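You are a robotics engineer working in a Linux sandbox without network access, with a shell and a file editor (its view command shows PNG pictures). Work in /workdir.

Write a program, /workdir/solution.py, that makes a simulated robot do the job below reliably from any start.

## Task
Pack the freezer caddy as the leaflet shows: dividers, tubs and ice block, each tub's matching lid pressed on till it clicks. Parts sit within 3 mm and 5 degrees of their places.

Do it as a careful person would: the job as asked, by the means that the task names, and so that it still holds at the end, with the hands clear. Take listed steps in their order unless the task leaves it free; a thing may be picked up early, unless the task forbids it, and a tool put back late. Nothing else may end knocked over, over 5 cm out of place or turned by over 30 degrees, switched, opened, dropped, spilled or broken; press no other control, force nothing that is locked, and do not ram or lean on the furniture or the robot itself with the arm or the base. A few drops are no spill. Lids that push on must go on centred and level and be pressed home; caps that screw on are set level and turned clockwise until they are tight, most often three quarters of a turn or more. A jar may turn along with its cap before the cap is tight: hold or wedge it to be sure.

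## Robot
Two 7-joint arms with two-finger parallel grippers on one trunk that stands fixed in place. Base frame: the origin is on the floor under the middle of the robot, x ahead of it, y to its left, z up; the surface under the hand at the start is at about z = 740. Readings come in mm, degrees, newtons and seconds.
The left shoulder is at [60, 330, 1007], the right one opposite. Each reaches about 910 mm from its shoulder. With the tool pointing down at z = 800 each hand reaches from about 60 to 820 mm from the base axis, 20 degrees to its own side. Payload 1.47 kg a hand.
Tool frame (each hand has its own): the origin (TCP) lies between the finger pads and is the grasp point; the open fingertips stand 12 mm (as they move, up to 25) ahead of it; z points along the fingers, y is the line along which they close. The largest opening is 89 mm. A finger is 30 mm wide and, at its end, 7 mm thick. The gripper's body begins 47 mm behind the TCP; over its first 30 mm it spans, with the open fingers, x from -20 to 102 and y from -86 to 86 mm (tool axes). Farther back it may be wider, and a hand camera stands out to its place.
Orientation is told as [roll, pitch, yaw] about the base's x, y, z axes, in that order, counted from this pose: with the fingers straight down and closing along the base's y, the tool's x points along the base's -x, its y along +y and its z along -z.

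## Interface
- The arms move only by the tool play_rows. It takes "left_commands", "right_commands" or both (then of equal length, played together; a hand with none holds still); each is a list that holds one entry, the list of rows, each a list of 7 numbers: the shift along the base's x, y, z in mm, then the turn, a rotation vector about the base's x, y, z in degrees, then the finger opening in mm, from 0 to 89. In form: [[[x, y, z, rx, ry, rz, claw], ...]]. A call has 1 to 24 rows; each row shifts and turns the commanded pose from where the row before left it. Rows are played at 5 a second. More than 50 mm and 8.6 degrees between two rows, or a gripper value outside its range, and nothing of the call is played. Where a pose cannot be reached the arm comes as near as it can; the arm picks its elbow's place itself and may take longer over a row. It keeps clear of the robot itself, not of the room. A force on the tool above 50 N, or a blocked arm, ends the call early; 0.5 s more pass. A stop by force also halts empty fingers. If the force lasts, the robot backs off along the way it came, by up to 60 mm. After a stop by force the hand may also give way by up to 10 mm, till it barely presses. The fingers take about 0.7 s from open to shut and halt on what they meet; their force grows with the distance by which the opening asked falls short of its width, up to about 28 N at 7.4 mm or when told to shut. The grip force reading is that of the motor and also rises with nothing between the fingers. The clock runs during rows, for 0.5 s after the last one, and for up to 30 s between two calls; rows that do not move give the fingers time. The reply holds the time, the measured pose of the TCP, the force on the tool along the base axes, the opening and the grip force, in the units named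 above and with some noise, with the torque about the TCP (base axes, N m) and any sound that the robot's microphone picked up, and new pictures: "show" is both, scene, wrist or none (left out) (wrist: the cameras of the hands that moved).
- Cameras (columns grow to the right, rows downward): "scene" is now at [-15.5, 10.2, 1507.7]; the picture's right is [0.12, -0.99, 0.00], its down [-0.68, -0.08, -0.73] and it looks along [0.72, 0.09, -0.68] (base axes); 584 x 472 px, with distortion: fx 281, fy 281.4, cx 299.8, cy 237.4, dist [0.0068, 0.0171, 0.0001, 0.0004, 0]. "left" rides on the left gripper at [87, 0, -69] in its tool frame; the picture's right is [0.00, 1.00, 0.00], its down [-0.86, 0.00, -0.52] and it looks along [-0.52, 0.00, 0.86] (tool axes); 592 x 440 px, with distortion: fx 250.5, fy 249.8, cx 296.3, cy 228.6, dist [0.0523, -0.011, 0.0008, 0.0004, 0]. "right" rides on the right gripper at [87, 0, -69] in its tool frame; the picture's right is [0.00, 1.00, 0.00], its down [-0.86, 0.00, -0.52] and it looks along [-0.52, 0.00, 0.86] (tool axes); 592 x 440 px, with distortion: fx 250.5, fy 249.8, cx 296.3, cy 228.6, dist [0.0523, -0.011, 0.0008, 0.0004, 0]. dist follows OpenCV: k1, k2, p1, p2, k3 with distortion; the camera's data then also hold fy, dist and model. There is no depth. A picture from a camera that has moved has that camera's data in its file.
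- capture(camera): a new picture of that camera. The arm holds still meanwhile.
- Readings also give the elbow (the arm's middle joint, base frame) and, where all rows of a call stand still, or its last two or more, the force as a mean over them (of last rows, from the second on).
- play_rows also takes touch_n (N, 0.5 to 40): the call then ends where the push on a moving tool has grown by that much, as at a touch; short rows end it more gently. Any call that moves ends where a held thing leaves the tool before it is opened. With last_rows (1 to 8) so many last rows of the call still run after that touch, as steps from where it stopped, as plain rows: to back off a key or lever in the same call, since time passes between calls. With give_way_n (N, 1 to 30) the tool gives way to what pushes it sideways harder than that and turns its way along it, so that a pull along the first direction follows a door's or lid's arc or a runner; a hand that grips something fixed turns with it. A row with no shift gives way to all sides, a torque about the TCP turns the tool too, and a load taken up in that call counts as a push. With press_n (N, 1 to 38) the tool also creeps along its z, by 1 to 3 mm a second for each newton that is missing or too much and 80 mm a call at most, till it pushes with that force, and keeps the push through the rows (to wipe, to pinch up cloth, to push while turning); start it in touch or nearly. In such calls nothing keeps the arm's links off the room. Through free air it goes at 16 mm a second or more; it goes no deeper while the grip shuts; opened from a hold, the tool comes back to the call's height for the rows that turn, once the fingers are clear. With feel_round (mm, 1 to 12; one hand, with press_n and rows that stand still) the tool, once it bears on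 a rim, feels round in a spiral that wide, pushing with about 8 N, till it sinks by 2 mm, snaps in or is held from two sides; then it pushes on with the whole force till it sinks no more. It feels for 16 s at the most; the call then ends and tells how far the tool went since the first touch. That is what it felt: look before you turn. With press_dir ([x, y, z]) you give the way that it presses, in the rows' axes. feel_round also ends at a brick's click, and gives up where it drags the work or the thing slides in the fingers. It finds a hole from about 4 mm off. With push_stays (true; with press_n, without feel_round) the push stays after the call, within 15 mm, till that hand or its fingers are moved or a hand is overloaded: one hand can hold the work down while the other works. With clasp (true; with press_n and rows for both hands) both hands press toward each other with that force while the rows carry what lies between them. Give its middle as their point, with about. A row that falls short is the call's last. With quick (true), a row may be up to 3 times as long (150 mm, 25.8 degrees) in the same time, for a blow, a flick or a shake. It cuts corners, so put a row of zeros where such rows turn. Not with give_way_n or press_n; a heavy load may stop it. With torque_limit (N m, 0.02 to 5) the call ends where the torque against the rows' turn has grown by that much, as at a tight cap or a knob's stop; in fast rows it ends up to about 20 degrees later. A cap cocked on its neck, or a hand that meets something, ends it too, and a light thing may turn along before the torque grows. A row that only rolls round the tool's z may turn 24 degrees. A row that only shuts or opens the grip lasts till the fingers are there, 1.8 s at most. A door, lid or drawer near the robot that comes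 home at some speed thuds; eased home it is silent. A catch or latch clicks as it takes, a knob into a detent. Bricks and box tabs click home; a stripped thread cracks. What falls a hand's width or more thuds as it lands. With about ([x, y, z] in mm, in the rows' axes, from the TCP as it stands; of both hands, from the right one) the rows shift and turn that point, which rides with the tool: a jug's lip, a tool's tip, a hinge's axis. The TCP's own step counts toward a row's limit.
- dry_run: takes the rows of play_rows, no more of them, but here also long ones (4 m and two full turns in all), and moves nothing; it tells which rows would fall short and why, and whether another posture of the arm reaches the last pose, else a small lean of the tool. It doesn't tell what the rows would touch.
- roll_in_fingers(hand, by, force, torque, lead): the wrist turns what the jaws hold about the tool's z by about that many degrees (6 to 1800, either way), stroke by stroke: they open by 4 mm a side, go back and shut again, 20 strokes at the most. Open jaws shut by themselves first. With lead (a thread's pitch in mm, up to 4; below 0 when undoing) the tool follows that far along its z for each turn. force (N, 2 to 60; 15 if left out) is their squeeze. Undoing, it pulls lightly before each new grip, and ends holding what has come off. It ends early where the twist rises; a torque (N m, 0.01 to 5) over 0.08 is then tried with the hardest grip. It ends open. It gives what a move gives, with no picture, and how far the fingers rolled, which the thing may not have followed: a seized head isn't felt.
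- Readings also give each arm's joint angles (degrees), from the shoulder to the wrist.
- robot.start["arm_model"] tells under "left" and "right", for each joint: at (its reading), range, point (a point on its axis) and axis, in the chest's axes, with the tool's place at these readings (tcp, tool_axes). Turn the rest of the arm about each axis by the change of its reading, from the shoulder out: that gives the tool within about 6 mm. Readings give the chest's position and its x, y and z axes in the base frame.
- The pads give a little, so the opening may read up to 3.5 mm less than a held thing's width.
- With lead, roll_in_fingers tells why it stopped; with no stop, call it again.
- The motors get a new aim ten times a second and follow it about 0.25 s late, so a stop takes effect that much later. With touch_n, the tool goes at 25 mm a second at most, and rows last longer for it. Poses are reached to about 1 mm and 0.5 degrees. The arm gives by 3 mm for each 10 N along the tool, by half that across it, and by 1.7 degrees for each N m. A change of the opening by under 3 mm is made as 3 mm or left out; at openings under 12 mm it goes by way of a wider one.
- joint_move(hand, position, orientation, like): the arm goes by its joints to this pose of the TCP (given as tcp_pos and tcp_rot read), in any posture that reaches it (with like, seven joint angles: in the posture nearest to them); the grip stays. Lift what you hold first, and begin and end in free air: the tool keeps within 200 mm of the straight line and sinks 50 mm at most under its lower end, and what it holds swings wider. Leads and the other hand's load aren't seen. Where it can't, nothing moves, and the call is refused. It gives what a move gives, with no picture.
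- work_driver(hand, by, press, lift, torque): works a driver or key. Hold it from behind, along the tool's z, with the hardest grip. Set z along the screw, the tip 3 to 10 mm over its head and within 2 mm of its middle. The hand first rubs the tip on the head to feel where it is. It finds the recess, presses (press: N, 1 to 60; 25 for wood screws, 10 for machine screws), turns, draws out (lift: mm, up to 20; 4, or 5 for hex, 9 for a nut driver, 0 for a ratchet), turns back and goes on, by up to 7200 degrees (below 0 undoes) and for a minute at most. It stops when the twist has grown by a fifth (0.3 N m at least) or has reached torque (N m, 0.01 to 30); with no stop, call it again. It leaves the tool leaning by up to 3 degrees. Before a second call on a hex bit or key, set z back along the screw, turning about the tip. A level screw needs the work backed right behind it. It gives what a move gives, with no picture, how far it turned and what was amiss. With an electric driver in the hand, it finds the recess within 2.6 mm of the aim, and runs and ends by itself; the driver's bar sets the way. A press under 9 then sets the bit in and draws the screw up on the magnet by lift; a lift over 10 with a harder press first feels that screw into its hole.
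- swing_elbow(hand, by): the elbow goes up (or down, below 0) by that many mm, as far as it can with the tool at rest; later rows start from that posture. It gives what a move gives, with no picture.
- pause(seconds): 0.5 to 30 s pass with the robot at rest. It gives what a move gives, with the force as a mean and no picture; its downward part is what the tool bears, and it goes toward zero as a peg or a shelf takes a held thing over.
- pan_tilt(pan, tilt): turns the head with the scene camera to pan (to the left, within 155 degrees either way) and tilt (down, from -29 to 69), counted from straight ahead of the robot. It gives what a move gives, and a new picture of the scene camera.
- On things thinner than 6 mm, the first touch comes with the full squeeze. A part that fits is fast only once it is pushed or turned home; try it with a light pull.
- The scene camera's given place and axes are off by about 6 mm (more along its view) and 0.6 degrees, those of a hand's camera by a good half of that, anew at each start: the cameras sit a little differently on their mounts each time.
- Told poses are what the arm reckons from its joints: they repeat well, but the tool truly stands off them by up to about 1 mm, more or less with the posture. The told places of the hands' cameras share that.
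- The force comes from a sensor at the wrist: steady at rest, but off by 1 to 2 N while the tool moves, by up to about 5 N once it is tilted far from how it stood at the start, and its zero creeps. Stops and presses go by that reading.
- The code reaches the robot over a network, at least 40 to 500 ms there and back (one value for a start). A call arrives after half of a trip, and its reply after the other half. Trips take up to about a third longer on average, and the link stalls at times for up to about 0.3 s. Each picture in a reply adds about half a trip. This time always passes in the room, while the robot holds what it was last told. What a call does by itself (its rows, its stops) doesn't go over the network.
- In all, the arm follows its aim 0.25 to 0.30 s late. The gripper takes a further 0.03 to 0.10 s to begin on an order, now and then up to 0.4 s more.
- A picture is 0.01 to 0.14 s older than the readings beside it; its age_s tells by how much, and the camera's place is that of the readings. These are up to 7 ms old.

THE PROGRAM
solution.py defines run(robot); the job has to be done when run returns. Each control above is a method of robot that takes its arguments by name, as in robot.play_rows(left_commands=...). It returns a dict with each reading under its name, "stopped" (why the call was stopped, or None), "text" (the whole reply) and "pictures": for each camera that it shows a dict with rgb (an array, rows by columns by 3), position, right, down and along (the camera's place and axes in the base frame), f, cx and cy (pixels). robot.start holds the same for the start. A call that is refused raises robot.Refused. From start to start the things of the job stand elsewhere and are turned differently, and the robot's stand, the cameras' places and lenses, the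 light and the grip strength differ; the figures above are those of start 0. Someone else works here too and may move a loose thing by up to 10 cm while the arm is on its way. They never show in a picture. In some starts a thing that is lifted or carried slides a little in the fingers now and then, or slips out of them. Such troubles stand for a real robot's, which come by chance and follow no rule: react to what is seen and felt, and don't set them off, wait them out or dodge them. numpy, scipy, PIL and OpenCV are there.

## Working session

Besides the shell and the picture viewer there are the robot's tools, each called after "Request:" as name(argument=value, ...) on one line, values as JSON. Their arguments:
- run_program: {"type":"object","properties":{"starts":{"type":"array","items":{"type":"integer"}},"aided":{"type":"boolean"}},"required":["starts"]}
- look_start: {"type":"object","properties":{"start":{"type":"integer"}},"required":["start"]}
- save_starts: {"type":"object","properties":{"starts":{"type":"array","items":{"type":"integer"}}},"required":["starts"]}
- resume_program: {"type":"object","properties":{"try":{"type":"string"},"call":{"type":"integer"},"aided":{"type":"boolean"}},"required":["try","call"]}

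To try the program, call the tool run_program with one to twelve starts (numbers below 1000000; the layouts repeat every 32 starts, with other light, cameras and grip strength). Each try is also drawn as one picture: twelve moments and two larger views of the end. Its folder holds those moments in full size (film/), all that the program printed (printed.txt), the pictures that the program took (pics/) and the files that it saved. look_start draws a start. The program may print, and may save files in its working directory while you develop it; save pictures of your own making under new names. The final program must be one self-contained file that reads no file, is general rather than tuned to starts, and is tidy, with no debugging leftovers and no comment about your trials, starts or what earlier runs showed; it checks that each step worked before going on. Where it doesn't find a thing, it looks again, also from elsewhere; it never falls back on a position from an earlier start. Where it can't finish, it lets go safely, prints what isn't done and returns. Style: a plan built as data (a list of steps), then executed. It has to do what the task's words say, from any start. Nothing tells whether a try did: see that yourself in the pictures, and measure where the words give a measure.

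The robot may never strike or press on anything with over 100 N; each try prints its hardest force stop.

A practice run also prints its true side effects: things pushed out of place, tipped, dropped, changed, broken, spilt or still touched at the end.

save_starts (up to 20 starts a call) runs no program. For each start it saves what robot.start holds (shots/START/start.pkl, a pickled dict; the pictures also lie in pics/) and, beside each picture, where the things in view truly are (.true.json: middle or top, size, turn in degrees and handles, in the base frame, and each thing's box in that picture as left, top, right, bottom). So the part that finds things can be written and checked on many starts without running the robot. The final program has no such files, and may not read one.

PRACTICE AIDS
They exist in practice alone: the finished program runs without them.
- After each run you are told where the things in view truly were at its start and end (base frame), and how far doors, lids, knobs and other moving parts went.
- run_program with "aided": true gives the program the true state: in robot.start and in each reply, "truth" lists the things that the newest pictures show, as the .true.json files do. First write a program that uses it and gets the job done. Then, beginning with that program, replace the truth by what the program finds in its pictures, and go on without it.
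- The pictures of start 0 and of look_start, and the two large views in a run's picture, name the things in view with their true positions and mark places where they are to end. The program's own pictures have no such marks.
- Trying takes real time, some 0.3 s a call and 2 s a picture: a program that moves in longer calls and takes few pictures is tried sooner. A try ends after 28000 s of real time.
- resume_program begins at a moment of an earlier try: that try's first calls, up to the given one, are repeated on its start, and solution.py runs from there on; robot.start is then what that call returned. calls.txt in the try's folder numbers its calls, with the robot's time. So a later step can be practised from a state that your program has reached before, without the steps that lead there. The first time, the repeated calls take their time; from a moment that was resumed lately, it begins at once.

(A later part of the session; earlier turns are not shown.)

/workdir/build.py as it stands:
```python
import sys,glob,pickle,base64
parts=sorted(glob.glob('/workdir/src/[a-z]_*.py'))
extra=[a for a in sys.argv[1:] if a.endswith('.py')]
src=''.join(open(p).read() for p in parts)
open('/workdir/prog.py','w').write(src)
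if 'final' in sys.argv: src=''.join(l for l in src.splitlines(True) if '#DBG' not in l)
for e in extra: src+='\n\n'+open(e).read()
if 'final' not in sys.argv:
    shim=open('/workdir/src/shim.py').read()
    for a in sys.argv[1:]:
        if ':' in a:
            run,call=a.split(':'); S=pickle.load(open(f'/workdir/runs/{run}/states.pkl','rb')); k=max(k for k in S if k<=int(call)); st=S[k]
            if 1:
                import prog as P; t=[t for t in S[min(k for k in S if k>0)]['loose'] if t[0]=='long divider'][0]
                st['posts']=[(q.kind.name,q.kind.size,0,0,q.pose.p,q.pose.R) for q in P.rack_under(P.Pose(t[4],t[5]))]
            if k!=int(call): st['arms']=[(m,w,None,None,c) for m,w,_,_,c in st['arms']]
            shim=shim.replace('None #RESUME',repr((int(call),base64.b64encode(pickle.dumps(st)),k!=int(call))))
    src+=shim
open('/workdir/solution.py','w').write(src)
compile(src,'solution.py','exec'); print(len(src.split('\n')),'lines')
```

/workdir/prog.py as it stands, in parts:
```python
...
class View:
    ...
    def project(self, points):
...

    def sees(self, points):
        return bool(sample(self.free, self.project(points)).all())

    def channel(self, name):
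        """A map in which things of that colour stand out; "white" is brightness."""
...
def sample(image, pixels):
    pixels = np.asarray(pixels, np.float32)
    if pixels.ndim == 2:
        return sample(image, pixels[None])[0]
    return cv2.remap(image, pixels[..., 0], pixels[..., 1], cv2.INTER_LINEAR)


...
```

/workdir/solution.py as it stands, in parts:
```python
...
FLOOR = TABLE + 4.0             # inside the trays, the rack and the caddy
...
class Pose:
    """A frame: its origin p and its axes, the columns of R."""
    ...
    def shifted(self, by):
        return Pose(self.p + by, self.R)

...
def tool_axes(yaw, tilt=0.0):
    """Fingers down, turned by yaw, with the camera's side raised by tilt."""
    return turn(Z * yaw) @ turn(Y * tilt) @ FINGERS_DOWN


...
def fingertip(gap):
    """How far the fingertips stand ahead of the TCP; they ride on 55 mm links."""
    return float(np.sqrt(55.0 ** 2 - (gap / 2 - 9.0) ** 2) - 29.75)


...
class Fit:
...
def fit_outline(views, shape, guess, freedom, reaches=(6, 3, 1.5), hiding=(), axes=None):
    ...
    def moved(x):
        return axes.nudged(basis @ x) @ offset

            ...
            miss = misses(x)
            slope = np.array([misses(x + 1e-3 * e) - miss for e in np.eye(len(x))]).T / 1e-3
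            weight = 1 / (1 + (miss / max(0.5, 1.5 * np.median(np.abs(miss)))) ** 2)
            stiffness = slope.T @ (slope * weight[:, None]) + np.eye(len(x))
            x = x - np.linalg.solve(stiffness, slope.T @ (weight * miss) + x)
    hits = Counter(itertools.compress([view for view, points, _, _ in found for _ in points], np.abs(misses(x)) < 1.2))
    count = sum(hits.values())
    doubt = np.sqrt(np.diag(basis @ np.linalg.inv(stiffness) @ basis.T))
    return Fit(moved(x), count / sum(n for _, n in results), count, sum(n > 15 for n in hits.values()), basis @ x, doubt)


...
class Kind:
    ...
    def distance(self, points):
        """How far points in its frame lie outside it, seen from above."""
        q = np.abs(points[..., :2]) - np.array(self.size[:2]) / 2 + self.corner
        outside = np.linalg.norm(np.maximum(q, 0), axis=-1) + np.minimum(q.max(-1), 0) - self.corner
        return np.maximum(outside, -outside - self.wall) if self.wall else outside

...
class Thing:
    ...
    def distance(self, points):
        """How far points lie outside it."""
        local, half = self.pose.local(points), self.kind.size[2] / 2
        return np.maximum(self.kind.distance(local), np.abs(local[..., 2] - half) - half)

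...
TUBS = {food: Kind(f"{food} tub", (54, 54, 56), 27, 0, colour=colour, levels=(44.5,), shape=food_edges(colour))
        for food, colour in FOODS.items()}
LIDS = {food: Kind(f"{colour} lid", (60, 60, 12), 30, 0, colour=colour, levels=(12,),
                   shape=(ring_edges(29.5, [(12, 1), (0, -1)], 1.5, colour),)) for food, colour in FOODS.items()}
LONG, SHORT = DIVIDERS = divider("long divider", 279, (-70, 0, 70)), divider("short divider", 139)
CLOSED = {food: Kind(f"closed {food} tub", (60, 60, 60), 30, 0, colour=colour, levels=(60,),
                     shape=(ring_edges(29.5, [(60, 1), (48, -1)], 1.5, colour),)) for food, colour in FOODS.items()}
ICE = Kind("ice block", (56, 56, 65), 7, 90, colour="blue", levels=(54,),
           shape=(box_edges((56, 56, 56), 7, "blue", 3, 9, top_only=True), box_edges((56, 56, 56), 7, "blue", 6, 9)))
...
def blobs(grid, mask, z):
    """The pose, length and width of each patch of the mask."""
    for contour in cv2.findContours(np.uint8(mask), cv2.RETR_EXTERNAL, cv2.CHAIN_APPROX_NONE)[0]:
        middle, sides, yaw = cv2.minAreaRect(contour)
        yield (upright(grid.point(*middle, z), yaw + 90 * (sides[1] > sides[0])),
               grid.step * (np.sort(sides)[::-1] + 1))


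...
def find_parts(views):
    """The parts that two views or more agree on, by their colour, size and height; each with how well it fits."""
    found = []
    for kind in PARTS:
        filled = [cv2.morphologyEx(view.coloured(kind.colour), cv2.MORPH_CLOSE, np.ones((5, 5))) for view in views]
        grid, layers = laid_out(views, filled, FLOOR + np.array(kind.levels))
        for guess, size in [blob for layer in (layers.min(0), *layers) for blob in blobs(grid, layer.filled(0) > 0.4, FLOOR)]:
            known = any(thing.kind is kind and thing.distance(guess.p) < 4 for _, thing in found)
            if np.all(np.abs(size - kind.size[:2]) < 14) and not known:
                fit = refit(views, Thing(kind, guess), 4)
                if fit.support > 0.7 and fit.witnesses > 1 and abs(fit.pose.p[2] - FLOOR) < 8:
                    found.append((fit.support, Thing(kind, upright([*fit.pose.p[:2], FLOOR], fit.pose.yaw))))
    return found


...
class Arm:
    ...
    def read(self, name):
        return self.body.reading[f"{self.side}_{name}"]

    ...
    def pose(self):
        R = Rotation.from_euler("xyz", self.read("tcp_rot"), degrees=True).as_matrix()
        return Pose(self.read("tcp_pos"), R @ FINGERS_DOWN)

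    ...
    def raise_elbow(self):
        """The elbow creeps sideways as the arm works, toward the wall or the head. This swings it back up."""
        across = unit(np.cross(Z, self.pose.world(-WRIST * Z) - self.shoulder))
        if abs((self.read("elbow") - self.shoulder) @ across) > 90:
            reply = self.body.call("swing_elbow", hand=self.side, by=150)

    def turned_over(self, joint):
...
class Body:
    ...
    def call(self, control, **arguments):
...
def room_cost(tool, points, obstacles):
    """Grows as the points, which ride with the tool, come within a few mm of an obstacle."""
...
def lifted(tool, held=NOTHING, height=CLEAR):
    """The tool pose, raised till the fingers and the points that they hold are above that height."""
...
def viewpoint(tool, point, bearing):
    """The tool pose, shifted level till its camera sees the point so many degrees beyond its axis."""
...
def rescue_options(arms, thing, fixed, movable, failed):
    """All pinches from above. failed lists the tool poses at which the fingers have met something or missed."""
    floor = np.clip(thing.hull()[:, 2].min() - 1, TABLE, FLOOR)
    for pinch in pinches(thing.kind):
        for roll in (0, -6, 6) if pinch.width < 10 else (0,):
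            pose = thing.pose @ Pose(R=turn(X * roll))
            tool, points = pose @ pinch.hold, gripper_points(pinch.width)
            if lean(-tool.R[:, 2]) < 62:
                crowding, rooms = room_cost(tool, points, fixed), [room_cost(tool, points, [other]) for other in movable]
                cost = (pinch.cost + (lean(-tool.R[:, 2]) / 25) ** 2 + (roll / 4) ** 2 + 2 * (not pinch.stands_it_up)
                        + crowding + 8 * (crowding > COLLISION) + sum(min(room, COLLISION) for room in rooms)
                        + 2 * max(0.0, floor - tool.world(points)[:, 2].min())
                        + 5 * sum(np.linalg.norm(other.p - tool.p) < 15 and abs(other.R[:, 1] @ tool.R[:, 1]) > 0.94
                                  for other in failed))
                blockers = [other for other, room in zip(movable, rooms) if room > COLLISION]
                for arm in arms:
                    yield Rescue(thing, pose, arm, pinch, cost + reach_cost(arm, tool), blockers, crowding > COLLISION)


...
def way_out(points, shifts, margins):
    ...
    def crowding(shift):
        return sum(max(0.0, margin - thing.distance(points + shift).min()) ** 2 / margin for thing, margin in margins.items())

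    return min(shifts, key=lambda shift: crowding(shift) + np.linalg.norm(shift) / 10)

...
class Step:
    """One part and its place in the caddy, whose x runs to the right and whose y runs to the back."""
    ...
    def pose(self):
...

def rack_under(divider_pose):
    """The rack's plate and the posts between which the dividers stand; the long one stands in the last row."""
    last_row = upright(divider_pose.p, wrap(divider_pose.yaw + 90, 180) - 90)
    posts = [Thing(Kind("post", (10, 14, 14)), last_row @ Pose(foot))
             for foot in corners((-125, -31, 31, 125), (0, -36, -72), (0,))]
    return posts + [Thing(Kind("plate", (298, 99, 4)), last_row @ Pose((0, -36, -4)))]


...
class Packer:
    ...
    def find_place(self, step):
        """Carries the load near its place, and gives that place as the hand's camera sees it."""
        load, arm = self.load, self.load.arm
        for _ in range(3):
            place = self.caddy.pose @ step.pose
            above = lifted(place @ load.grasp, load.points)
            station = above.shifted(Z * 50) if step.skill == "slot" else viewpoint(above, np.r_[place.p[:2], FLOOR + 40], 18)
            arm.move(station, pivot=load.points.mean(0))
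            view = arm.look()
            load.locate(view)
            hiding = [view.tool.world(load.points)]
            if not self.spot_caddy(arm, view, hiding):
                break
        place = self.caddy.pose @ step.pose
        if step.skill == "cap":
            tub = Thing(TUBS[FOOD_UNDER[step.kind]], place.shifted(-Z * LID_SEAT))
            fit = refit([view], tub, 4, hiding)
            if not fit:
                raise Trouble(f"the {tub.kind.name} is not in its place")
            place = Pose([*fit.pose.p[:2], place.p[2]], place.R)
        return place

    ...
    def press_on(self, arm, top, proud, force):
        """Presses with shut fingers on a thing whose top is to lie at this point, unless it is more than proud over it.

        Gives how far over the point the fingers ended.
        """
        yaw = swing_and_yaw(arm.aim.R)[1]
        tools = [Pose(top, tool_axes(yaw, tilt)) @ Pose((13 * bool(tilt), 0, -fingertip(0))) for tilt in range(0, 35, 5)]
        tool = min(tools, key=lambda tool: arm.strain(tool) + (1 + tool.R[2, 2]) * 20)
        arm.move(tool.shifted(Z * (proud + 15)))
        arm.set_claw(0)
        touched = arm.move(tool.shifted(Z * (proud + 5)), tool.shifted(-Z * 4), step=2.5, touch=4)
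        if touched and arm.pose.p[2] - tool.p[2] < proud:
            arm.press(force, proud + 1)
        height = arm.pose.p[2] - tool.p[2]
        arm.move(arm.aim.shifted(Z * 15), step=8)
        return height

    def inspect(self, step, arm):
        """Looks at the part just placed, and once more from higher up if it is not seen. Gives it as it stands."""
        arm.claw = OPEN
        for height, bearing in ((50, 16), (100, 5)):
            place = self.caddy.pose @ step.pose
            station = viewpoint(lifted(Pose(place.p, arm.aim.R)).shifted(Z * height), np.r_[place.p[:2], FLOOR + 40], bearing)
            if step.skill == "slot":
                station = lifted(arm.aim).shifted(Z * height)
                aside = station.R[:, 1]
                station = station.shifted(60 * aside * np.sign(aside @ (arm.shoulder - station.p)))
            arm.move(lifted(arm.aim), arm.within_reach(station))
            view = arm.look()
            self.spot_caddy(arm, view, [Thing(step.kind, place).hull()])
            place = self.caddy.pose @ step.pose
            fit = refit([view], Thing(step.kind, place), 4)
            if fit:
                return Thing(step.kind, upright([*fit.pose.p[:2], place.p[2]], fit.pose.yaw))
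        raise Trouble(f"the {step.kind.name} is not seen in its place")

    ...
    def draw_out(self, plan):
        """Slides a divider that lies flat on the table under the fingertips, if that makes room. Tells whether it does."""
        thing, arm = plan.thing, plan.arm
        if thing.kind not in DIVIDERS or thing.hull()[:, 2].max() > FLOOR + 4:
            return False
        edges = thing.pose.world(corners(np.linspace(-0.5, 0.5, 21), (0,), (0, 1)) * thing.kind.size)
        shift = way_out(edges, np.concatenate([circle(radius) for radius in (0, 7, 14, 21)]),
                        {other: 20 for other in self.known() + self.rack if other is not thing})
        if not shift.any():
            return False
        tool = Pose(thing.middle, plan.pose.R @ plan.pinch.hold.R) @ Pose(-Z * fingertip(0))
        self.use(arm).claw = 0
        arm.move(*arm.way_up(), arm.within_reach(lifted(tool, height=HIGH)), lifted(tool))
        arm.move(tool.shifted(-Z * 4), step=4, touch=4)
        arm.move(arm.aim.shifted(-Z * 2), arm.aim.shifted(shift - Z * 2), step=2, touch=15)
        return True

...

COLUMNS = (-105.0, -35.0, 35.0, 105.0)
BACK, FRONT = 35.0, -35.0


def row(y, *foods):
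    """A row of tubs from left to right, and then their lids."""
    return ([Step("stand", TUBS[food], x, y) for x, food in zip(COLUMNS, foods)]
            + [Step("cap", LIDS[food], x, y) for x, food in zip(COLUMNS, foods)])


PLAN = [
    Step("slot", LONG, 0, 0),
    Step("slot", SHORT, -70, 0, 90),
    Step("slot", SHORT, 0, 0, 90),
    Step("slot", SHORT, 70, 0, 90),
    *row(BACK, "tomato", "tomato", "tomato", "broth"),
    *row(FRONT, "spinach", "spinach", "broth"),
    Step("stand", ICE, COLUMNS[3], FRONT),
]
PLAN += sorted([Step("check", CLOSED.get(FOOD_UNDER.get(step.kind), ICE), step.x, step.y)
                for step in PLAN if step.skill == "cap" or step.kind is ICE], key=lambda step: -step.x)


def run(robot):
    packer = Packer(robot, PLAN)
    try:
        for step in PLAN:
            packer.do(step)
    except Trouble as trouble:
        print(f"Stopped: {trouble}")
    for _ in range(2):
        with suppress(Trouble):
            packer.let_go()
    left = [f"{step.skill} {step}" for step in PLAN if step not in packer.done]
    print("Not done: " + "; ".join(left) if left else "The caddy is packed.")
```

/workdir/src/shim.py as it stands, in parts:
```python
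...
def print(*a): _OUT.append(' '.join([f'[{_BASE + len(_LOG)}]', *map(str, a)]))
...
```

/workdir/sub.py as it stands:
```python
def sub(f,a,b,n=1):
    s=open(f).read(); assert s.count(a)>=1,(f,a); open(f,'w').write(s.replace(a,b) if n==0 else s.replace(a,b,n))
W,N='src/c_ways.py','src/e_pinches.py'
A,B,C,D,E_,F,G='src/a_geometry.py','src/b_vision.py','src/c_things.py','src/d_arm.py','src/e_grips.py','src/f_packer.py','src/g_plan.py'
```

```bash
cd /workdir && cp -r src src_v5 && cat > t1.py <<'EOF'
from sub import *
sub(B,"""    return Fit(moved(x), count / sum(n for _, n in results), count, sum(n > 15 for n in hits.values()), basis @ x, doubt)""",
"""    support, witnesses = count / sum(n for _, n in results), sum(n > 15 for n in hits.values())
    return Fit(moved(x), support, count, witnesses, basis @ x, doubt)""")
sub(C,"""        for guess, size in [blob for layer in (layers.min(0), *layers) for blob in blobs(grid, layer.filled(0) > 0.4, FLOOR)]:
""","""        masks = [layer.filled(0) > 0.4 for layer in (layers.min(0), *layers)]
        for guess, size in [blob for mask in masks for blob in blobs(grid, mask, FLOOR)]:
""")
sub(N,"""                crowding, rooms = room_cost(tool, points, fixed), [room_cost(tool, points, [other]) for other in movable]
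""","""                crowding = room_cost(tool, points, fixed)
                rooms = [room_cost(tool, points, [other]) for other in movable]
""")
sub(N,"""        return sum(max(0.0, margin - thing.distance(points + shift).min()) ** 2 / margin for thing, margin in margins.items())
""","""        return sum(max(0.0, margin - thing.distance(points + shift).min()) ** 2 / margin
                   for thing, margin in margins.items())
""")
sub(F,"""            station = above.shifted(Z * 50) if step.skill == "slot" else viewpoint(above, np.r_[place.p[:2], FLOOR + 40], 18)
""","""            station = above.shifted(Z * 50) if step.skill == "slot" else viewpoint(above, mouth_of(place), 18)
""")
sub(F,"""            station = viewpoint(lifted(Pose(place.p, arm.aim.R)).shifted(Z * height), np.r_[place.p[:2], FLOOR + 40], bearing)
""","""            station = viewpoint(lifted(Pose(place.p, arm.aim.R)).shifted(Z * height), mouth_of(place), bearing)
""")
sub(F,'''def rack_under(''','''def mouth_of(place):
    """The point over a place in the caddy at which a camera is aimed."""
    return np.r_[place.p[:2], FLOOR + 40]


def rack_under(''')
sub(F,"""        tools = [Pose(top, tool_axes(yaw, tilt)) @ Pose((13 * bool(tilt), 0, -fingertip(0))) for tilt in range(0, 35, 5)]
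""","""        tools = [Pose(top, tool_axes(yaw, tilt)) @ Pose((13 * bool(tilt), 0, -fingertip(0)))
                 for tilt in range(0, 35, 5)]
""")
sub(F,'''"""Slides a divider that lies flat on the table under the fingertips, if that makes room. Tells whether it does."""''',
'''"""Slides a divider that lies flat under the fingertips, if that makes room. Tells whether it does."""''')
sub(D,"""            reply = self.body.call("swing_elbow", hand=self.side, by=150)
            print("   elbow", self.side, before[0], self.read("elbow"), self.pose.p - before[1], reply["stopped"]) #DBG""",
"""            self.body.call("swing_elbow", hand=self.side, by=150)
            print("   elbow", self.side, before[0], self.read("elbow"), self.pose.p - before[1], self.body.reading["stopped"]) #DBG""")
s=open(G).read()
a=s.index("COLUMNS ="); b=s.index("def run(robot)")
s=s[:a]+'''COLUMNS = (-105.0, -35.0, 35.0, 105.0)
BACK_ROW = (35.0, ("tomato", "tomato", "tomato", "broth"))
FRONT_ROW = (-35.0, ("spinach", "spinach", "broth"))
ICE_CELL = (105.0, -35.0)


def row(skill, kinds, y, foods):
    """One step for each of a row's cells, from left to right."""
    return [Step(skill, kinds[food], x, y) for x, food in zip(COLUMNS, foods)]


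LAST_LOOK = [*row("check", CLOSED, *BACK_ROW), *row("check", CLOSED, *FRONT_ROW), Step("check", ICE, *ICE_CELL)]

PLAN = [
    Step("slot", LONG, 0, 0),
    Step("slot", SHORT, -70, 0, 90),
    Step("slot", SHORT, 0, 0, 90),
    Step("slot", SHORT, 70, 0, 90),
    *row("stand", TUBS, *BACK_ROW),
    *row("cap", LIDS, *BACK_ROW),
    *row("stand", TUBS, *FRONT_ROW),
    *row("cap", LIDS, *FRONT_ROW),
    Step("stand", ICE, *ICE_CELL),
    *sorted(LAST_LOOK, key=lambda step: -step.x),
]


'''+s[b:]
open(G,'w').write(s)
EOF
python3 t1.py && python3 build.py final && awk 'length>120 {print FILENAME":"FNR": "length}' solution.py
cat > unused.py <<'EOF'
import ast,collections,re
src=open('solution.py').read(); t=ast.parse(src)
loads=collections.Counter()
for n in ast.walk(t):
    if isinstance(n,ast.Name) and isinstance(n.ctx,ast.Load): loads[n.id]+=1
    if isinstance(n,ast.Attribute) and isinstance(n.ctx,ast.Load): loads[n.attr]+=1
for n in ast.walk(t):
    if isinstance(n,(ast.FunctionDef,ast.ClassDef)) and not loads[n.name] and not n.name.startswith('__'): print('def',n.name,n.lineno)
    if isinstance(n,(ast.Import,ast.ImportFrom)):
        for a in n.names:
            if not loads[a.asname or a.name]: print('import',a.name)
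    if isinstance(n,ast.Attribute) and isinstance(n.ctx,ast.Store) and not loads[n.attr]: print('attr',n.attr,n.lineno)
    if isinstance(n,ast.ClassDef):
        for m in n.body:
            if isinstance(m,ast.AnnAssign) and not loads[m.target.id]: print('field',m.target.id,m.lineno)
    if isinstance(n,ast.FunctionDef):
        st={m.id for m in ast.walk(n) if isinstance(m,ast.Name) and isinstance(m.ctx,ast.Store)}|{a.arg for a in n.args.args}
        ld={m.id for m in ast.walk(n) if isinstance(m,ast.Name) and isinstance(m.ctx,ast.Load)}
        if st-ld-{'_','self'}: print('local',n.name,st-ld-{'_','self'})
for n in t.body:
    if isinstance(n,ast.Assign):
        for m in ast.walk(n):
            if isinstance(m,ast.Name) and isinstance(m.ctx,ast.Store) and not loads[m.id]: print('global',m.id)
print([l.strip()[:80] for l in src.splitlines() if 'print(' in l])
EOF
python3 unused.py; python3 -c "
import solution as s
print([(x.skill,x.kind.name,x.x,x.y) for x in s.PLAN][18:])"
```

```text
1795 lines
def run 1783
def sees 179
def slot 1687
def stand 1695
def cap 1701
def check 1715
['print(f"Trouble with {step}: {trouble}")', 'print(f"Stopped: {trouble}")', 'print("Not done: " + "; ".join(left) if left else "The caddy is packed.")']
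[('stand', 'ice block', 105.0, -35.0), ('check', 'closed broth tub', 105.0, 35.0), ('check', 'ice block', 105.0, -35.0), ('check', 'closed tomato tub', 35.0, 35.0), ('check', 'closed broth tub', 35.0, -35.0), ('check', 'closed tomato tub', -35.0, 35.0), ('check', 'closed spinach tub', -35.0, -35.0), ('check', 'closed tomato tub', -105.0, 35.0), ('check', 'closed spinach tub', -105.0, -35.0)]
```

```bash
cd /workdir && grep -n "\.sees(" *.py src/*.py | grep -v "^prog\|^solution" | head -3; python3 - <<'EOF'
from sub import *
sub(B,'''    def sees(self, points):
        return bool(sample(self.free, self.project(points)).all())

''','')
EOF
python3 build.py
```

```text
1890 lines
```

Request:
run_program(starts=[44,45,46,47,48,49,50,51,52,53,54,55])

```text
start 44: the program ran to its end; ended at 1047 s after 636 calls; force stops 0; side effects: none; picture: runs/028_start44/film.png
truly, at the start (base frame, mm): freezer caddy middle [529.0, -62.0, 758.0], turned 155.0 degrees; long divider middle [796.0, -50.0, 762.0], turned -90.0 degrees; short divider middle [724.0, 28.0, 762.0], turned -90.0 degrees; short divider middle [724.0, -128.0, 762.0], turned -90.0 degrees; short divider middle [760.0, -128.0, 762.0], turned -90.0 degrees; frozen tomato tub middle [653.0, 268.0, 772.0], turned -91.0 degrees; frozen tomato tub middle [555.0, 371.0, 772.0], turned -105.0 degrees; frozen tomato tub middle [740.0, 220.0, 772.0], turned 154.0 degrees; frozen broth tub middle [560.0, 270.0, 772.0], turned -91.0 degrees; frozen spinach tub middle [651.0, 177.0, 772.0], turned -91.0 degrees; frozen spinach tub middle [757.0, 313.0, 772.0], turned -49.0 degrees; frozen broth tub middle [655.0, 359.0, 772.0], turned -91.0 degrees; ice block middle [548.0, 189.0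, 776.0], turned -3.0 degrees; tub lid middle [570.0, -456.0, 750.0], turned -90.0 degrees; tub lid middle [747.0, -267.0, 750.0], turned -132.0 degrees; tub lid middle [757.0, -367.0, 750.0], turned -90.0 degrees
truly, at the end (base frame, mm): freezer caddy middle [531.0, -59.0, 758.0], turned 155.0 degrees; long divider middle [531.0, -59.0, 762.0], turned 155.0 degrees; short divider middle [531.0, -59.0, 762.0], turned -115.0 degrees; short divider middle [468.0, -29.0, 762.0], turned -115.0 degrees; short divider middle [594.0, -89.0, 762.0], turned -115.0 degrees; frozen tomato tub middle [578.0, -42.0, 772.0], turned -121.0 degrees; frozen tomato tub middle [513.0, -12.0, 772.0], turned -155.0 degrees; frozen tomato tub middle [451.0, 17.0, 772.0], turned 104.0 degrees; frozen broth tub middle [546.0, -106.0, 772.0], turned -155.0 degrees; frozen spinach tub middle [422.0, -46.0, 772.0], turned -52.0 degrees; frozen spinach tub middle [485.0, -75.0, 772.0], turned -120.0 degrees; frozen broth tub middle [642.0, -72.0, 772.0], turned -157.0 degrees; ice block middle [612.0, -136.0, 776.0], turned -25.0 degrees; tub lid middle [578.0, -42.0, 798.0], turned -151.0 degrees; tub lid middle [513.0, -12.0, 798.0], turned 167.0 degrees; tub lid middle [451.0, 17.0, 798.0], turned -69.0 degrees
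2 troubles; [636] The caddy is packed.

start 45: the program ran to its end; ended at 1002 s after 543 calls; force stops 0; side effects: none; picture: runs/028_start45/film.png
truly, at the start (base frame, mm): freezer caddy middle [560.0, 170.0, 758.0], turned -98.0 degrees; long divider middle [796.0, 150.0, 762.0], turned -90.0 degrees; short divider middle [724.0, 228.0, 762.0], turned -90.0 degrees; short divider middle [724.0, 72.0, 762.0], turned -90.0 degrees; short divider middle [760.0, 72.0, 762.0], turned -90.0 degrees; frozen tomato tub middle [654.0, 499.0, 772.0], turned -88.0 degrees; frozen tomato tub middle [558.0, 586.0, 772.0], turned -88.0 degrees; frozen tomato tub middle [696.0, 410.0, 772.0], turned -70.0 degrees; frozen broth tub middle [561.0, 495.0, 772.0], turned -88.0 degrees; frozen spinach tub middle [743.0, 506.0, 772.0], turned -27.0 degrees; frozen spinach tub middle [744.0, 593.0, 772.0], turned -88.0 degrees; frozen broth tub middle [651.0, 590.0, 772.0], turned -88.0 degrees; ice block middle [593.0, 419.0, 776.0], turned 66.0 degrees; tub lid middle [531.0, -235.0, 750.0], turned 37.0 degrees; tub lid middle [724.0, -75.0, 750.0], turned 11.0 degrees; tub lid middle [727.0, -156.0, 750.0], turned -91.0 degrees
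truly, at the end (base frame, mm): freezer caddy middle [563.0, 169.0, 758.0], turned -98.0 degrees; long divider middle [562.0, 169.0, 762.0], turned -98.0 degrees; short divider middle [573.0, 238.0, 762.0], turned -8.0 degrees; short divider middle [563.0, 169.0, 762.0], turned -8.0 degrees; short divider middle [552.0, 100.0, 762.0], turned -8.0 degrees; frozen tomato tub middle [612.0, 267.0, 772.0], turned -145.0 degrees; frozen tomato tub middle [603.0, 199.0, 772.0], turned -156.0 degrees; frozen tomato tub middle [591.0, 128.0, 772.0], turned 161.0 degrees; frozen broth tub middle [522.0, 139.0, 772.0], turned -121.0 degrees; frozen spinach tub middle [544.0, 277.0, 772.0], turned -89.0 degrees; frozen spinach tub middle [534.0, 210.0, 772.0], turned -147.0 degrees; frozen broth tub middle [581.0, 59.0, 772.0], turned 124.0 degrees; ice block middle [513.0, 72.0, 776.0], turned -9.0 degrees; tub lid middle [591.0, 128.0, 798.0], turned 69.0 degrees; tub lid middle [612.0, 267.0, 798.0], turned 88.0 degrees; tub lid middle [603.0, 199.0, 798.0], turned -58.0 degrees
0 troubles; [543] The caddy is packed.

start 46: the program ran to its end; ended at 1279 s after 642 calls; force stops 0; side effects: none; picture: runs/028_start46/film.png
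truly, at the start (base frame, mm): freezer caddy middle [479.0, 111.0, 758.0], turned 169.0 degrees; long divider middle [746.0, 100.0, 762.0], turned -90.0 degrees; short divider middle [674.0, 178.0, 762.0], turned -90.0 degrees; short divider middle [674.0, 22.0, 762.0], turned -90.0 degrees; short divider middle [710.0, 22.0, 762.0], turned -90.0 degrees; frozen tomato tub middle [686.0, 423.0, 772.0], turned 153.0 degrees; frozen tomato tub middle [530.0, 533.0, 772.0], turned -153.0 degrees; frozen tomato tub middle [710.0, 333.0, 772.0], turned -91.0 degrees; frozen broth tub middle [521.0, 436.0, 772.0], turned 15.0 degrees; frozen spinach tub middle [618.0, 335.0, 772.0], turned -91.0 degrees; frozen spinach tub middle [715.0, 515.0, 772.0], turned -91.0 degrees; frozen broth tub middle [612.0, 522.0, 772.0], turned -12.0 degrees; ice block middle [525.0, 337.0, 776.0], turned -91.0 degrees; tub lid middle [517.0, -330.0, 750.0], turned -85.0 degrees; tub lid middle [595.0, -141.0, 750.0], turned -85.0 degrees; tub lid middle [689.0, -139.0, 750.0], turned 81.0 degrees
truly, at the end (base frame, mm): freezer caddy middle [482.0, 111.0, 758.0], turned 169.0 degrees; long divider middle [481.0, 111.0, 762.0], turned -11.0 degrees; short divider middle [550.0, 98.0, 762.0], turned -101.0 degrees; short divider middle [413.0, 124.0, 762.0], turned -101.0 degrees; short divider middle [482.0, 111.0, 762.0], turned -101.0 degrees; frozen tomato tub middle [455.0, 152.0, 772.0], turned 110.0 degrees; frozen tomato tub middle [524.0, 138.0, 772.0], turned 150.0 degrees; frozen tomato tub middle [386.0, 164.0, 772.0], turned -142.0 degrees; frozen broth tub middle [509.0, 69.0, 772.0], turned -56.0 degrees; frozen spinach tub middle [372.0, 97.0, 772.0], turned -53.0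 degrees; frozen spinach tub middle [440.0, 83.0, 772.0], turned -162.0 degrees; frozen broth tub middle [592.0, 125.0, 772.0], turned -78.0 degrees; ice block middle [579.0, 56.0, 776.0], turned -101.0 degrees; tub lid middle [524.0, 138.0, 798.0], turned -117.0 degrees; tub lid middle [386.0, 164.0, 798.0], turned -46.0 degrees; tub lid middle [455.0, 152.0, 798.0], turned 145.0 degrees
2 troubles; [642] The caddy is packed.

start 47: the program ran to its end; ended at 911 s after 541 calls; force stops 0; side effects: none; picture: runs/028_start47/film.png
truly, at the start (base frame, mm): freezer caddy middle [563.0, -15.0, 758.0], turned -101.0 degrees; long divider middle [796.0, 0.0, 762.0], turned -90.0 degrees; short divider middle [724.0, 78.0, 762.0], turned -90.0 degrees; short divider middle [724.0, -78.0, 762.0], turned -90.0 degrees; short divider middle [760.0, -78.0, 762.0], turned -90.0 degrees; frozen tomato tub middle [660.0, 312.0, 772.0], turned -90.0 degrees; frozen tomato tub middle [550.0, 382.0, 772.0], turned 173.0 degrees; frozen tomato tub middle [747.0, 293.0, 772.0], turned -82.0 degrees; frozen broth tub middle [567.0, 312.0, 772.0], turned -90.0 degrees; frozen spinach tub middle [660.0, 221.0, 772.0], turned -90.0 degrees; frozen spinach tub middle [770.0, 382.0, 772.0], turned 28.0 degrees; frozen broth tub middle [660.0, 403.0, 772.0], turned -90.0 degrees; ice block middle [555.0, 231.0, 776.0], turned 108.0 degrees; tub lid middle [535.0, -415.0, 750.0], turned 66.0 degrees; tub lid middle [646.0, -251.0, 750.0], turned -95.0 degrees; tub lid middle [737.0, -297.0, 750.0], turned 134.0 degrees
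truly, at the end (base frame, mm): freezer caddy middle [567.0, -14.0, 758.0], turned -101.0 degrees; long divider middle [567.0, -15.0, 762.0], turned -101.0 degrees; short divider middle [580.0, 55.0, 762.0], turned -11.0 degrees; short divider middle [567.0, -14.0, 762.0], turned 169.0 degrees; short divider middle [554.0, -83.0, 762.0], turned 169.0 degrees; frozen tomato tub middle [620.0, 81.0, 772.0], turned -131.0 degrees; frozen tomato tub middle [594.0, -57.0, 772.0], turned 78.0 degrees; frozen tomato tub middle [608.0, 12.0, 772.0], turned 157.0 degrees; frozen broth tub middle [526.0, -42.0, 772.0], turned -106.0 degrees; frozen spinach tub middle [552.0, 96.0, 772.0], turned -132.0 degrees; frozen spinach tub middle [540.0, 27.0, 772.0], turned -23.0 degrees; frozen broth tub middle [581.0, -124.0, 772.0], turned 139.0 degrees; ice block middle [513.0, -110.0, 776.0], turned 79.0 degrees; tub lid middle [594.0, -57.0, 798.0], turned 75.0 degrees; tub lid middle [608.0, 12.0, 798.0], turned -111.0 degrees; tub lid middle [620.0, 81.0, 798.0], turned 158.0 degrees
0 troubles; [541] The caddy is packed.

start 48: the program ran to its end; ended at 957 s after 591 calls; force stops 0; side effects: none; picture: runs/028_start48/film.png
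truly, at the start (base frame, mm): freezer caddy middle [553.0, 2.0, 758.0], turned -87.0 degrees; long divider middle [794.0, -14.0, 762.0], turned -91.0 degrees; short divider middle [723.0, 66.0, 762.0], turned -91.0 degrees; short divider middle [720.0, -90.0, 762.0], turned -91.0 degrees; short divider middle [756.0, -91.0, 762.0], turned -91.0 degrees; frozen tomato tub middle [723.0, 305.0, 772.0], turned -79.0 degrees; frozen tomato tub middle [561.0, 396.0, 772.0], turned -91.0 degrees; frozen tomato tub middle [746.0, 212.0, 772.0], turned -91.0 degrees; frozen broth tub middle [626.0, 313.0, 772.0], turned -4.0 degrees; frozen spinach tub middle [653.0, 213.0, 772.0], turned -91.0 degrees; frozen spinach tub middle [747.0, 394.0, 772.0], turned -91.0 degrees; frozen broth tub middle [661.0, 385.0, 772.0], turned -168.0 degrees; ice block middle [572.0, 234.0, 776.0], turned -84.0 degrees; tub lid middle [539.0, -428.0, 750.0], turned -92.0 degrees; tub lid middle [640.0, -250.0, 750.0], turned -92.0 degrees; tub lid middle [748.0, -289.0, 750.0], turned -127.0 degrees
truly, at the end (base frame, mm): freezer caddy middle [553.0, 2.0, 758.0], turned -87.0 degrees; long divider middle [553.0, 2.0, 762.0], turned -87.0 degrees; short divider middle [553.0, 2.0, 762.0], turned 3.0 degrees; short divider middle [550.0, 72.0, 762.0], turned -177.0 degrees; short divider middle [557.0, -68.0, 762.0], turned 3.0 degrees; frozen tomato tub middle [586.0, 37.0, 772.0], turned 169.0 degrees; frozen tomato tub middle [591.0, -32.0, 772.0], turned 153.0 degrees; frozen tomato tub middle [584.0, 108.0, 772.0], turned -111.0 degrees; frozen broth tub middle [594.0, -102.0, 772.0], turned -124.0 degrees; frozen spinach tub middle [517.0, 36.0, 772.0], turned -109.0 degrees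; frozen spinach tub middle [514.0, 106.0, 772.0], turned -132.0 degrees; frozen broth tub middle [520.0, -34.0, 772.0], turned 149.0 degrees; ice block middle [525.0, -103.0, 776.0], turned -87.0 degrees; tub lid middle [591.0, -32.0, 798.0], turned -84.0 degrees; tub lid middle [586.0, 37.0, 798.0], turned -104.0 degrees; tub lid middle [584.0, 108.0, 798.0], turned -78.0 degrees
1 troubles; [591] The caddy is packed.

start 49: the program ran to its end; ended at 937 s after 564 calls; force stops 0; side effects: none; picture: runs/028_start49/film.png
truly, at the start (base frame, mm): freezer caddy middle [522.0, 104.0, 758.0], turned -87.0 degrees; long divider middle [746.0, 100.0, 762.0], turned -90.0 degrees; short divider middle [674.0, 178.0, 762.0], turned -90.0 degrees; short divider middle [674.0, 22.0, 762.0], turned -90.0 degrees; short divider middle [710.0, 22.0, 762.0], turned -90.0 degrees; frozen tomato tub middle [605.0, 408.0, 772.0], turned -89.0 degrees; frozen tomato tub middle [506.0, 507.0, 772.0], turned -165.0 degrees; frozen tomato tub middle [708.0, 383.0, 772.0], turned -104.0 degrees; frozen broth tub middle [513.0, 418.0, 772.0], turned -165.0 degrees; frozen spinach tub middle [606.0, 317.0, 772.0], turned -89.0 degrees; frozen spinach tub middle [712.0, 500.0, 772.0], turned -108.0 degrees; frozen broth tub middle [603.0, 499.0, 772.0], turned -89.0 degrees; ice block middle [513.0, 316.0, 776.0], turned -89.0 degrees; tub lid middle [517.0, -263.0, 750.0], turned -11.0 degrees; tub lid middle [582.0, -157.0, 750.0], turned -80.0 degrees; tub lid middle [602.0, -248.0, 750.0], turned 4.0 degrees
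truly, at the end (base frame, mm): freezer caddy middle [524.0, 103.0, 758.0], turned -87.0 degrees; long divider middle [525.0, 103.0, 762.0], turned -87.0 degrees; short divider middle [524.0, 103.0, 762.0], turned 3.0 degrees; short divider middle [521.0, 173.0, 762.0], turned 3.0 degrees; short divider middle [528.0, 33.0, 762.0], turned 3.0 degrees; frozen tomato tub middle [557.0, 140.0, 772.0], turned 149.0 degrees; frozen tomato tub middle [562.0, 70.0, 772.0], turned 59.0 degrees; frozen tomato tub middle [553.0, 210.0, 772.0], turned -130.0 degrees; frozen broth tub middle [564.0, -1.0, 772.0], turned 73.0 degrees; frozen spinach tub middle [489.0, 136.0, 772.0], turned -120.0 degrees; frozen spinach tub middle [485.0, 206.0, 772.0], turned -160.0 degrees; frozen broth tub middle [491.0, 65.0, 772.0], turned -136.0 degrees; ice block middle [496.0, -3.0, 776.0], turned -87.0 degrees; tub lid middle [562.0, 70.0, 798.0], turned 32.0 degrees; tub lid middle [553.0, 210.0, 798.0], turned -85.0 degrees; tub lid middle [557.0, 140.0, 798.0], turned 46.0 degrees
1 troubles; [564] The caddy is packed.

start 50: the program ran to its end; ended at 924 s after 532 calls; force stops 0; side effects: none; picture: runs/028_start50/film.png
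truly, at the start (base frame, mm): freezer caddy middle [571.0, -9.0, 758.0], turned -101.0 degrees; long divider middle [782.0, -9.0, 762.0], turned -91.0 degrees; short divider middle [712.0, 71.0, 762.0], turned -91.0 degrees; short divider middle [708.0, -85.0, 762.0], turned -91.0 degrees; short divider middle [744.0, -86.0, 762.0], turned -91.0 degrees; frozen tomato tub middle [694.0, 299.0, 772.0], turned 106.0 degrees; frozen tomato tub middle [564.0, 398.0, 772.0], turned -88.0 degrees; frozen tomato tub middle [755.0, 221.0, 772.0], turned -88.0 degrees; frozen broth tub middle [543.0, 311.0, 772.0], turned 108.0 degrees; frozen spinach tub middle [662.0, 219.0, 772.0], turned -88.0 degrees; frozen spinach tub middle [750.0, 403.0, 772.0], turned -88.0 degrees; frozen broth tub middle [655.0, 380.0, 772.0], turned 30.0 degrees; ice block middle [569.0, 216.0, 776.0], turned -88.0 degrees; tub lid middle [529.0, -423.0, 750.0], turned -91.0 degrees; tub lid middle [625.0, -242.0, 750.0], turned -91.0 degrees; tub lid middle [723.0, -238.0, 750.0], turned 103.0 degrees
truly, at the end (base frame, mm): freezer caddy middle [573.0, -8.0, 758.0], turned -101.0 degrees; long divider middle [573.0, -9.0, 762.0], turned -101.0 degrees; short divider middle [586.0, 60.0, 762.0], turned -11.0 degrees; short divider middle [573.0, -8.0, 762.0], turned 169.0 degrees; short divider middle [560.0, -77.0, 762.0], turned 169.0 degrees; frozen tomato tub middle [615.0, 18.0, 772.0], turned -15.0 degrees; frozen tomato tub middle [601.0, -49.0, 772.0], turned 135.0 degrees; frozen tomato tub middle [627.0, 87.0, 772.0], turned -125.0 degrees; frozen broth tub middle [533.0, -37.0, 772.0], turned 63.0 degrees; frozen spinach tub middle [559.0, 101.0, 772.0], turned -130.0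 degrees; frozen spinach tub middle [546.0, 34.0, 772.0], turned -143.0 degrees; frozen broth tub middle [586.0, -118.0, 772.0], turned -101.0 degrees; ice block middle [519.0, -105.0, 776.0], turned -101.0 degrees; tub lid middle [615.0, 18.0, 799.0], turned -87.0 degrees; tub lid middle [627.0, 87.0, 798.0], turned -127.0 degrees; tub lid middle [601.0, -49.0, 798.0], turned 119.0 degrees
0 troubles; [532] The caddy is packed.

start 51: the program ran to its end; ended at 1050 s after 641 calls; force stops 0; side effects: none; picture: runs/028_start51/film.png
truly, at the start (base frame, mm): freezer caddy middle [523.0, 11.0, 758.0], turned 173.0 degrees; long divider middle [791.0, 4.0, 762.0], turned -92.0 degrees; short divider middle [721.0, 84.0, 762.0], turned -92.0 degrees; short divider middle [716.0, -72.0, 762.0], turned -92.0 degrees; short divider middle [752.0, -73.0, 762.0], turned -92.0 degrees; frozen tomato tub middle [696.0, 346.0, 772.0], turned -120.0 degrees; frozen tomato tub middle [567.0, 429.0, 772.0], turned -92.0 degrees; frozen tomato tub middle [746.0, 240.0, 772.0], turned -92.0 degrees; frozen broth tub middle [579.0, 349.0, 772.0], turned 70.0 degrees; frozen spinach tub middle [653.0, 243.0, 772.0], turned -92.0 degrees; frozen spinach tub middle [753.0, 422.0, 772.0], turned -92.0 degrees; frozen broth tub middle [678.0, 441.0, 772.0], turned -33.0 degrees; ice block middle [576.0, 256.0, 776.0], turned -55.0 degrees; tub lid middle [549.0, -408.0, 750.0], turned -91.0 degrees; tub lid middle [645.0, -228.0, 750.0], turned -91.0 degrees; tub lid middle [755.0, -230.0, 750.0], turned -62.0 degrees
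truly, at the end (base frame, mm): freezer caddy middle [525.0, 12.0, 758.0], turned 173.0 degrees; long divider middle [525.0, 12.0, 762.0], turned 173.0 degrees; short divider middle [525.0, 12.0, 762.0], turned -98.0 degrees; short divider middle [455.0, 21.0, 762.0], turned -97.0 degrees; short divider middle [594.0, 3.0, 762.0], turned -97.0 degrees; frozen tomato tub middle [495.0, 51.0, 772.0], turned -153.0 degrees; frozen tomato tub middle [425.0, 60.0, 772.0], turned -149.0 degrees; frozen tomato tub middle [563.0, 43.0, 772.0], turned -130.0 degrees; frozen broth tub middle [555.0, -27.0, 772.0], turned 15.0 degrees; frozen spinach tub middle [416.0, -8.0, 772.0], turned -39.0 degrees; frozen spinach tub middle [485.0, -18.0, 772.0], turned -149.0 degrees; frozen broth tub middle [633.0, 34.0, 772.0], turned -86.0 degrees; ice block middle [625.0, -37.0, 776.0], turned -97.0 degrees; tub lid middle [495.0, 51.0, 798.0], turned -143.0 degrees; tub lid middle [425.0, 60.0, 798.0], turned -113.0 degrees; tub lid middle [563.0, 43.0, 798.0], turned -74.0 degrees
2 troubles; [641] The caddy is packed.

start 52: the program ran to its end; ended at 910 s after 529 calls; force stops 0; side effects: none; picture: runs/028_start52/film.png
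truly, at the start (base frame, mm): freezer caddy middle [612.0, 9.0, 758.0], turned -92.0 degrees; long divider middle [796.0, 0.0, 762.0], turned -90.0 degrees; short divider middle [724.0, 78.0, 762.0], turned -90.0 degrees; short divider middle [724.0, -78.0, 762.0], turned -90.0 degrees; short divider middle [760.0, -78.0, 762.0], turned -90.0 degrees; frozen tomato tub middle [657.0, 325.0, 772.0], turned -87.0 degrees; frozen tomato tub middle [559.0, 410.0, 772.0], turned -87.0 degrees; frozen tomato tub middle [750.0, 343.0, 772.0], turned 108.0 degrees; frozen broth tub middle [541.0, 328.0, 772.0], turned -9.0 degrees; frozen spinach tub middle [663.0, 234.0, 772.0], turned -87.0 degrees; frozen spinach tub middle [745.0, 421.0, 772.0], turned -87.0 degrees; frozen broth tub middle [652.0, 416.0, 772.0], turned -87.0 degrees; ice block middle [570.0, 228.0, 776.0], turned -87.0 degrees; tub lid middle [577.0, -436.0, 750.0], turned -74.0 degrees; tub lid middle [625.0, -300.0, 750.0], turned -114.0 degrees; tub lid middle [725.0, -318.0, 750.0], turned -83.0 degrees
truly, at the end (base frame, mm): freezer caddy middle [614.0, 9.0, 758.0], turned -92.0 degrees; long divider middle [614.0, 9.0, 762.0], turned -92.0 degrees; short divider middle [616.0, 79.0, 762.0], turned -2.0 degrees; short divider middle [614.0, 9.0, 762.0], turned 178.0 degrees; short divider middle [612.0, -61.0, 762.0], turned 178.0 degrees; frozen tomato tub middle [653.0, 113.0, 772.0], turned -121.0 degrees; frozen tomato tub middle [649.0, 42.0, 772.0], turned 146.0 degrees; frozen tomato tub middle [648.0, -27.0, 772.0], turned 10.0 degrees; frozen broth tub middle [578.0, -25.0, 772.0], turned -45.0 degrees; frozen spinach tub middle [583.0, 115.0, 772.0], turned -118.0 degrees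; frozen spinach tub middle [581.0, 45.0, 772.0], turned -133.0 degrees; frozen broth tub middle [644.0, -98.0, 772.0], turned -104.0 degrees; ice block middle [577.0, -95.0, 776.0], turned -91.0 degrees; tub lid middle [648.0, -27.0, 799.0], turned 54.0 degrees; tub lid middle [649.0, 42.0, 798.0], turned -72.0 degrees; tub lid middle [653.0, 113.0, 799.0], turned -45.0 degrees
0 troubles; [529] The caddy is packed.

start 53: the program ran to its end; ended at 1196 s after 565 calls; force stops 0; side effects: none; picture: runs/028_start53/film.png
truly, at the start (base frame, mm): freezer caddy middle [530.0, 89.0, 758.0], turned 27.0 degrees; long divider middle [796.0, 100.0, 762.0], turned -90.0 degrees; short divider middle [724.0, 178.0, 762.0], turned -90.0 degrees; short divider middle [724.0, 22.0, 762.0], turned -90.0 degrees; short divider middle [760.0, 22.0, 762.0], turned -90.0 degrees; frozen tomato tub middle [654.0, 430.0, 772.0], turned -90.0 degrees; frozen tomato tub middle [564.0, 538.0, 772.0], turned -69.0 degrees; frozen tomato tub middle [761.0, 360.0, 772.0], turned -20.0 degrees; frozen broth tub middle [547.0, 420.0, 772.0], turned 37.0 degrees; frozen spinach tub middle [653.0, 339.0, 772.0], turned -90.0 degrees; frozen spinach tub middle [771.0, 471.0, 772.0], turned -42.0 degrees; frozen broth tub middle [682.0, 534.0, 772.0], turned 115.0 degrees; ice block middle [560.0, 340.0, 776.0], turned -90.0 degrees; tub lid middle [553.0, -335.0, 750.0], turned -88.0 degrees; tub lid middle [640.0, -151.0, 750.0], turned -88.0 degrees; tub lid middle [749.0, -203.0, 750.0], turned 62.0 degrees
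truly, at the end (base frame, mm): freezer caddy middle [532.0, 89.0, 758.0], turned 27.0 degrees; long divider middle [532.0, 89.0, 762.0], turned 27.0 degrees; short divider middle [595.0, 120.0, 762.0], turned -63.0 degrees; short divider middle [532.0, 89.0, 762.0], turned -63.0 degrees; short divider middle [469.0, 58.0, 762.0], turned -63.0 degrees; frozen tomato tub middle [642.0, 104.0, 772.0], turned 161.0 degrees; frozen tomato tub middle [516.0, 42.0, 772.0], turned -46.0 degrees; frozen tomato tub middle [578.0, 73.0, 772.0], turned 26.0 degrees; frozen broth tub middle [484.0, 103.0, 772.0], turned -16.0 degrees; frozen spinach tub middle [611.0, 167.0, 772.0], turned 164.0 degrees; frozen spinach tub middle [548.0, 135.0, 772.0], turned -149.0 degrees; frozen broth tub middle [453.0, 11.0, 772.0], turned 168.0 degrees; ice block middle [423.0, 72.0, 776.0], turned -153.0 degrees; tub lid middle [516.0, 42.0, 798.0], turned -137.0 degrees; tub lid middle [578.0, 73.0, 798.0], turned -127.0 degrees; tub lid middle [642.0, 104.0, 798.0], turned 93.0 degrees
1 troubles; [565] The caddy is packed.

start 54: the program ran to its end; ended at 1009 s after 530 calls; force stops 0; side effects: none; picture: runs/028_start54/film.png
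truly, at the start (base frame, mm): freezer caddy middle [546.0, 106.0, 758.0], turned -89.0 degrees; long divider middle [743.0, 115.0, 762.0], turned -89.0 degrees; short divider middle [670.0, 192.0, 762.0], turned -89.0 degrees; short divider middle [672.0, 36.0, 762.0], turned -89.0 degrees; short divider middle [708.0, 36.0, 762.0], turned -89.0 degrees; frozen tomato tub middle [696.0, 425.0, 772.0], turned 111.0 degrees; frozen tomato tub middle [514.0, 508.0, 772.0], turned -87.0 degrees; frozen tomato tub middle [724.0, 323.0, 772.0], turned -83.0 degrees; frozen broth tub middle [519.0, 418.0, 772.0], turned -87.0 degrees; frozen spinach tub middle [614.0, 384.0, 772.0], turned -153.0 degrees; frozen spinach tub middle [723.0, 516.0, 772.0], turned -58.0 degrees; frozen broth tub middle [607.0, 514.0, 772.0], turned -87.0 degrees; ice block middle [524.0, 327.0, 776.0], turned -87.0 degrees; tub lid middle [489.0, -305.0, 750.0], turned -95.0 degrees; tub lid middle [595.0, -196.0, 750.0], turned -173.0 degrees; tub lid middle [683.0, -232.0, 750.0], turned -95.0 degrees
truly, at the end (base frame, mm): freezer caddy middle [549.0, 104.0, 758.0], turned -89.0 degrees; long divider middle [549.0, 104.0, 762.0], turned -89.0 degrees; short divider middle [551.0, 34.0, 762.0], turned 1.0 degrees; short divider middle [548.0, 173.0, 762.0], turned 1.0 degrees; short divider middle [549.0, 104.0, 762.0], turned 1.0 degrees; frozen tomato tub middle [586.0, 70.0, 772.0], turned -13.0 degrees; frozen tomato tub middle [583.0, 139.0, 772.0], turned 139.0 degrees; frozen tomato tub middle [582.0, 208.0, 772.0], turned -116.0 degrees; frozen broth tub middle [587.0, -1.0, 772.0], turned 149.0 degrees; frozen spinach tub middle [513.0, 208.0, 772.0], turned 163.0 degrees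; frozen spinach tub middle [514.0, 136.0, 772.0], turned -107.0 degrees; frozen broth tub middle [516.0, 68.0, 772.0], turned -141.0 degrees; ice block middle [518.0, -1.0, 776.0], turned -89.0 degrees; tub lid middle [586.0, 70.0, 798.0], turned 33.0 degrees; tub lid middle [582.0, 208.0, 798.0], turned -180.0 degrees; tub lid middle [583.0, 139.0, 799.0], turned -54.0 degrees
0 troubles; [530] The caddy is packed.

start 55: the program ran to its end; ended at 1069 s after 585 calls; force stops 0; side effects: none; picture: runs/028_start55/film.png
truly, at the start (base frame, mm): freezer caddy middle [535.0, -41.0, 758.0], turned 3.0 degrees; long divider middle [796.0, 0.0, 762.0], turned -90.0 degrees; short divider middle [724.0, 78.0, 762.0], turned -90.0 degrees; short divider middle [724.0, -78.0, 762.0], turned -90.0 degrees; short divider middle [760.0, -78.0, 762.0], turned -90.0 degrees; frozen tomato tub middle [660.0, 326.0, 772.0], turned -86.0 degrees; frozen tomato tub middle [537.0, 417.0, 772.0], turned -154.0 degrees; frozen tomato tub middle [759.0, 336.0, 772.0], turned -160.0 degrees; frozen broth tub middle [571.0, 308.0, 772.0], turned -88.0 degrees; frozen spinach tub middle [728.0, 228.0, 772.0], turned -81.0 degrees; frozen broth tub middle [655.0, 417.0, 772.0], turned -86.0 degrees; ice block middle [573.0, 229.0, 776.0], turned -86.0 degrees; tub lid middle [536.0, -433.0, 750.0], turned -92.0 degrees; tub lid middle [688.0, -257.0, 750.0], turned 27.0 degrees; tub lid middle [717.0, -389.0, 750.0], turned 7.0 degrees; tub lid middle [629.0, -437.0, 750.0], turned -92.0 degrees
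truly, at the end (base frame, mm): freezer caddy middle [536.0, -42.0, 758.0], turned 3.0 degrees; long divider middle [536.0, -41.0, 762.0], turned 3.0 degrees; short divider middle [606.0, -37.0, 762.0], turned -87.0 degrees; short divider middle [536.0, -42.0, 762.0], turned -87.0 degrees; short divider middle [466.0, -45.0, 762.0], turned -87.0 degrees; frozen tomato tub middle [643.0, -71.0, 772.0], turned -52.0 degrees; frozen tomato tub middle [503.0, -79.0, 772.0], turned -137.0 degrees; frozen tomato tub middle [573.0, -74.0, 772.0], turned -120.0 degrees; frozen broth tub middle [499.0, -10.0, 772.0], turned -99.0 degrees; frozen spinach tub middle [639.0, -2.0, 772.0], turned 162.0 degrees; frozen spinach tub middle [568.0, -5.0, 772.0], turned -139.0 degrees; frozen broth tub middle [432.0, -83.0, 772.0], turned -53.0 degrees; ice block middle [429.0, -13.0, 776.0], turned -85.0 degrees; tub lid middle [503.0, -79.0, 798.0], turned -164.0 degrees; tub lid middle [573.0, -74.0, 798.0], turned -5.0 degrees; tub lid middle [643.0, -71.0, 799.0], turned 35.0 degrees
1 troubles; [585] The caddy is packed.
```

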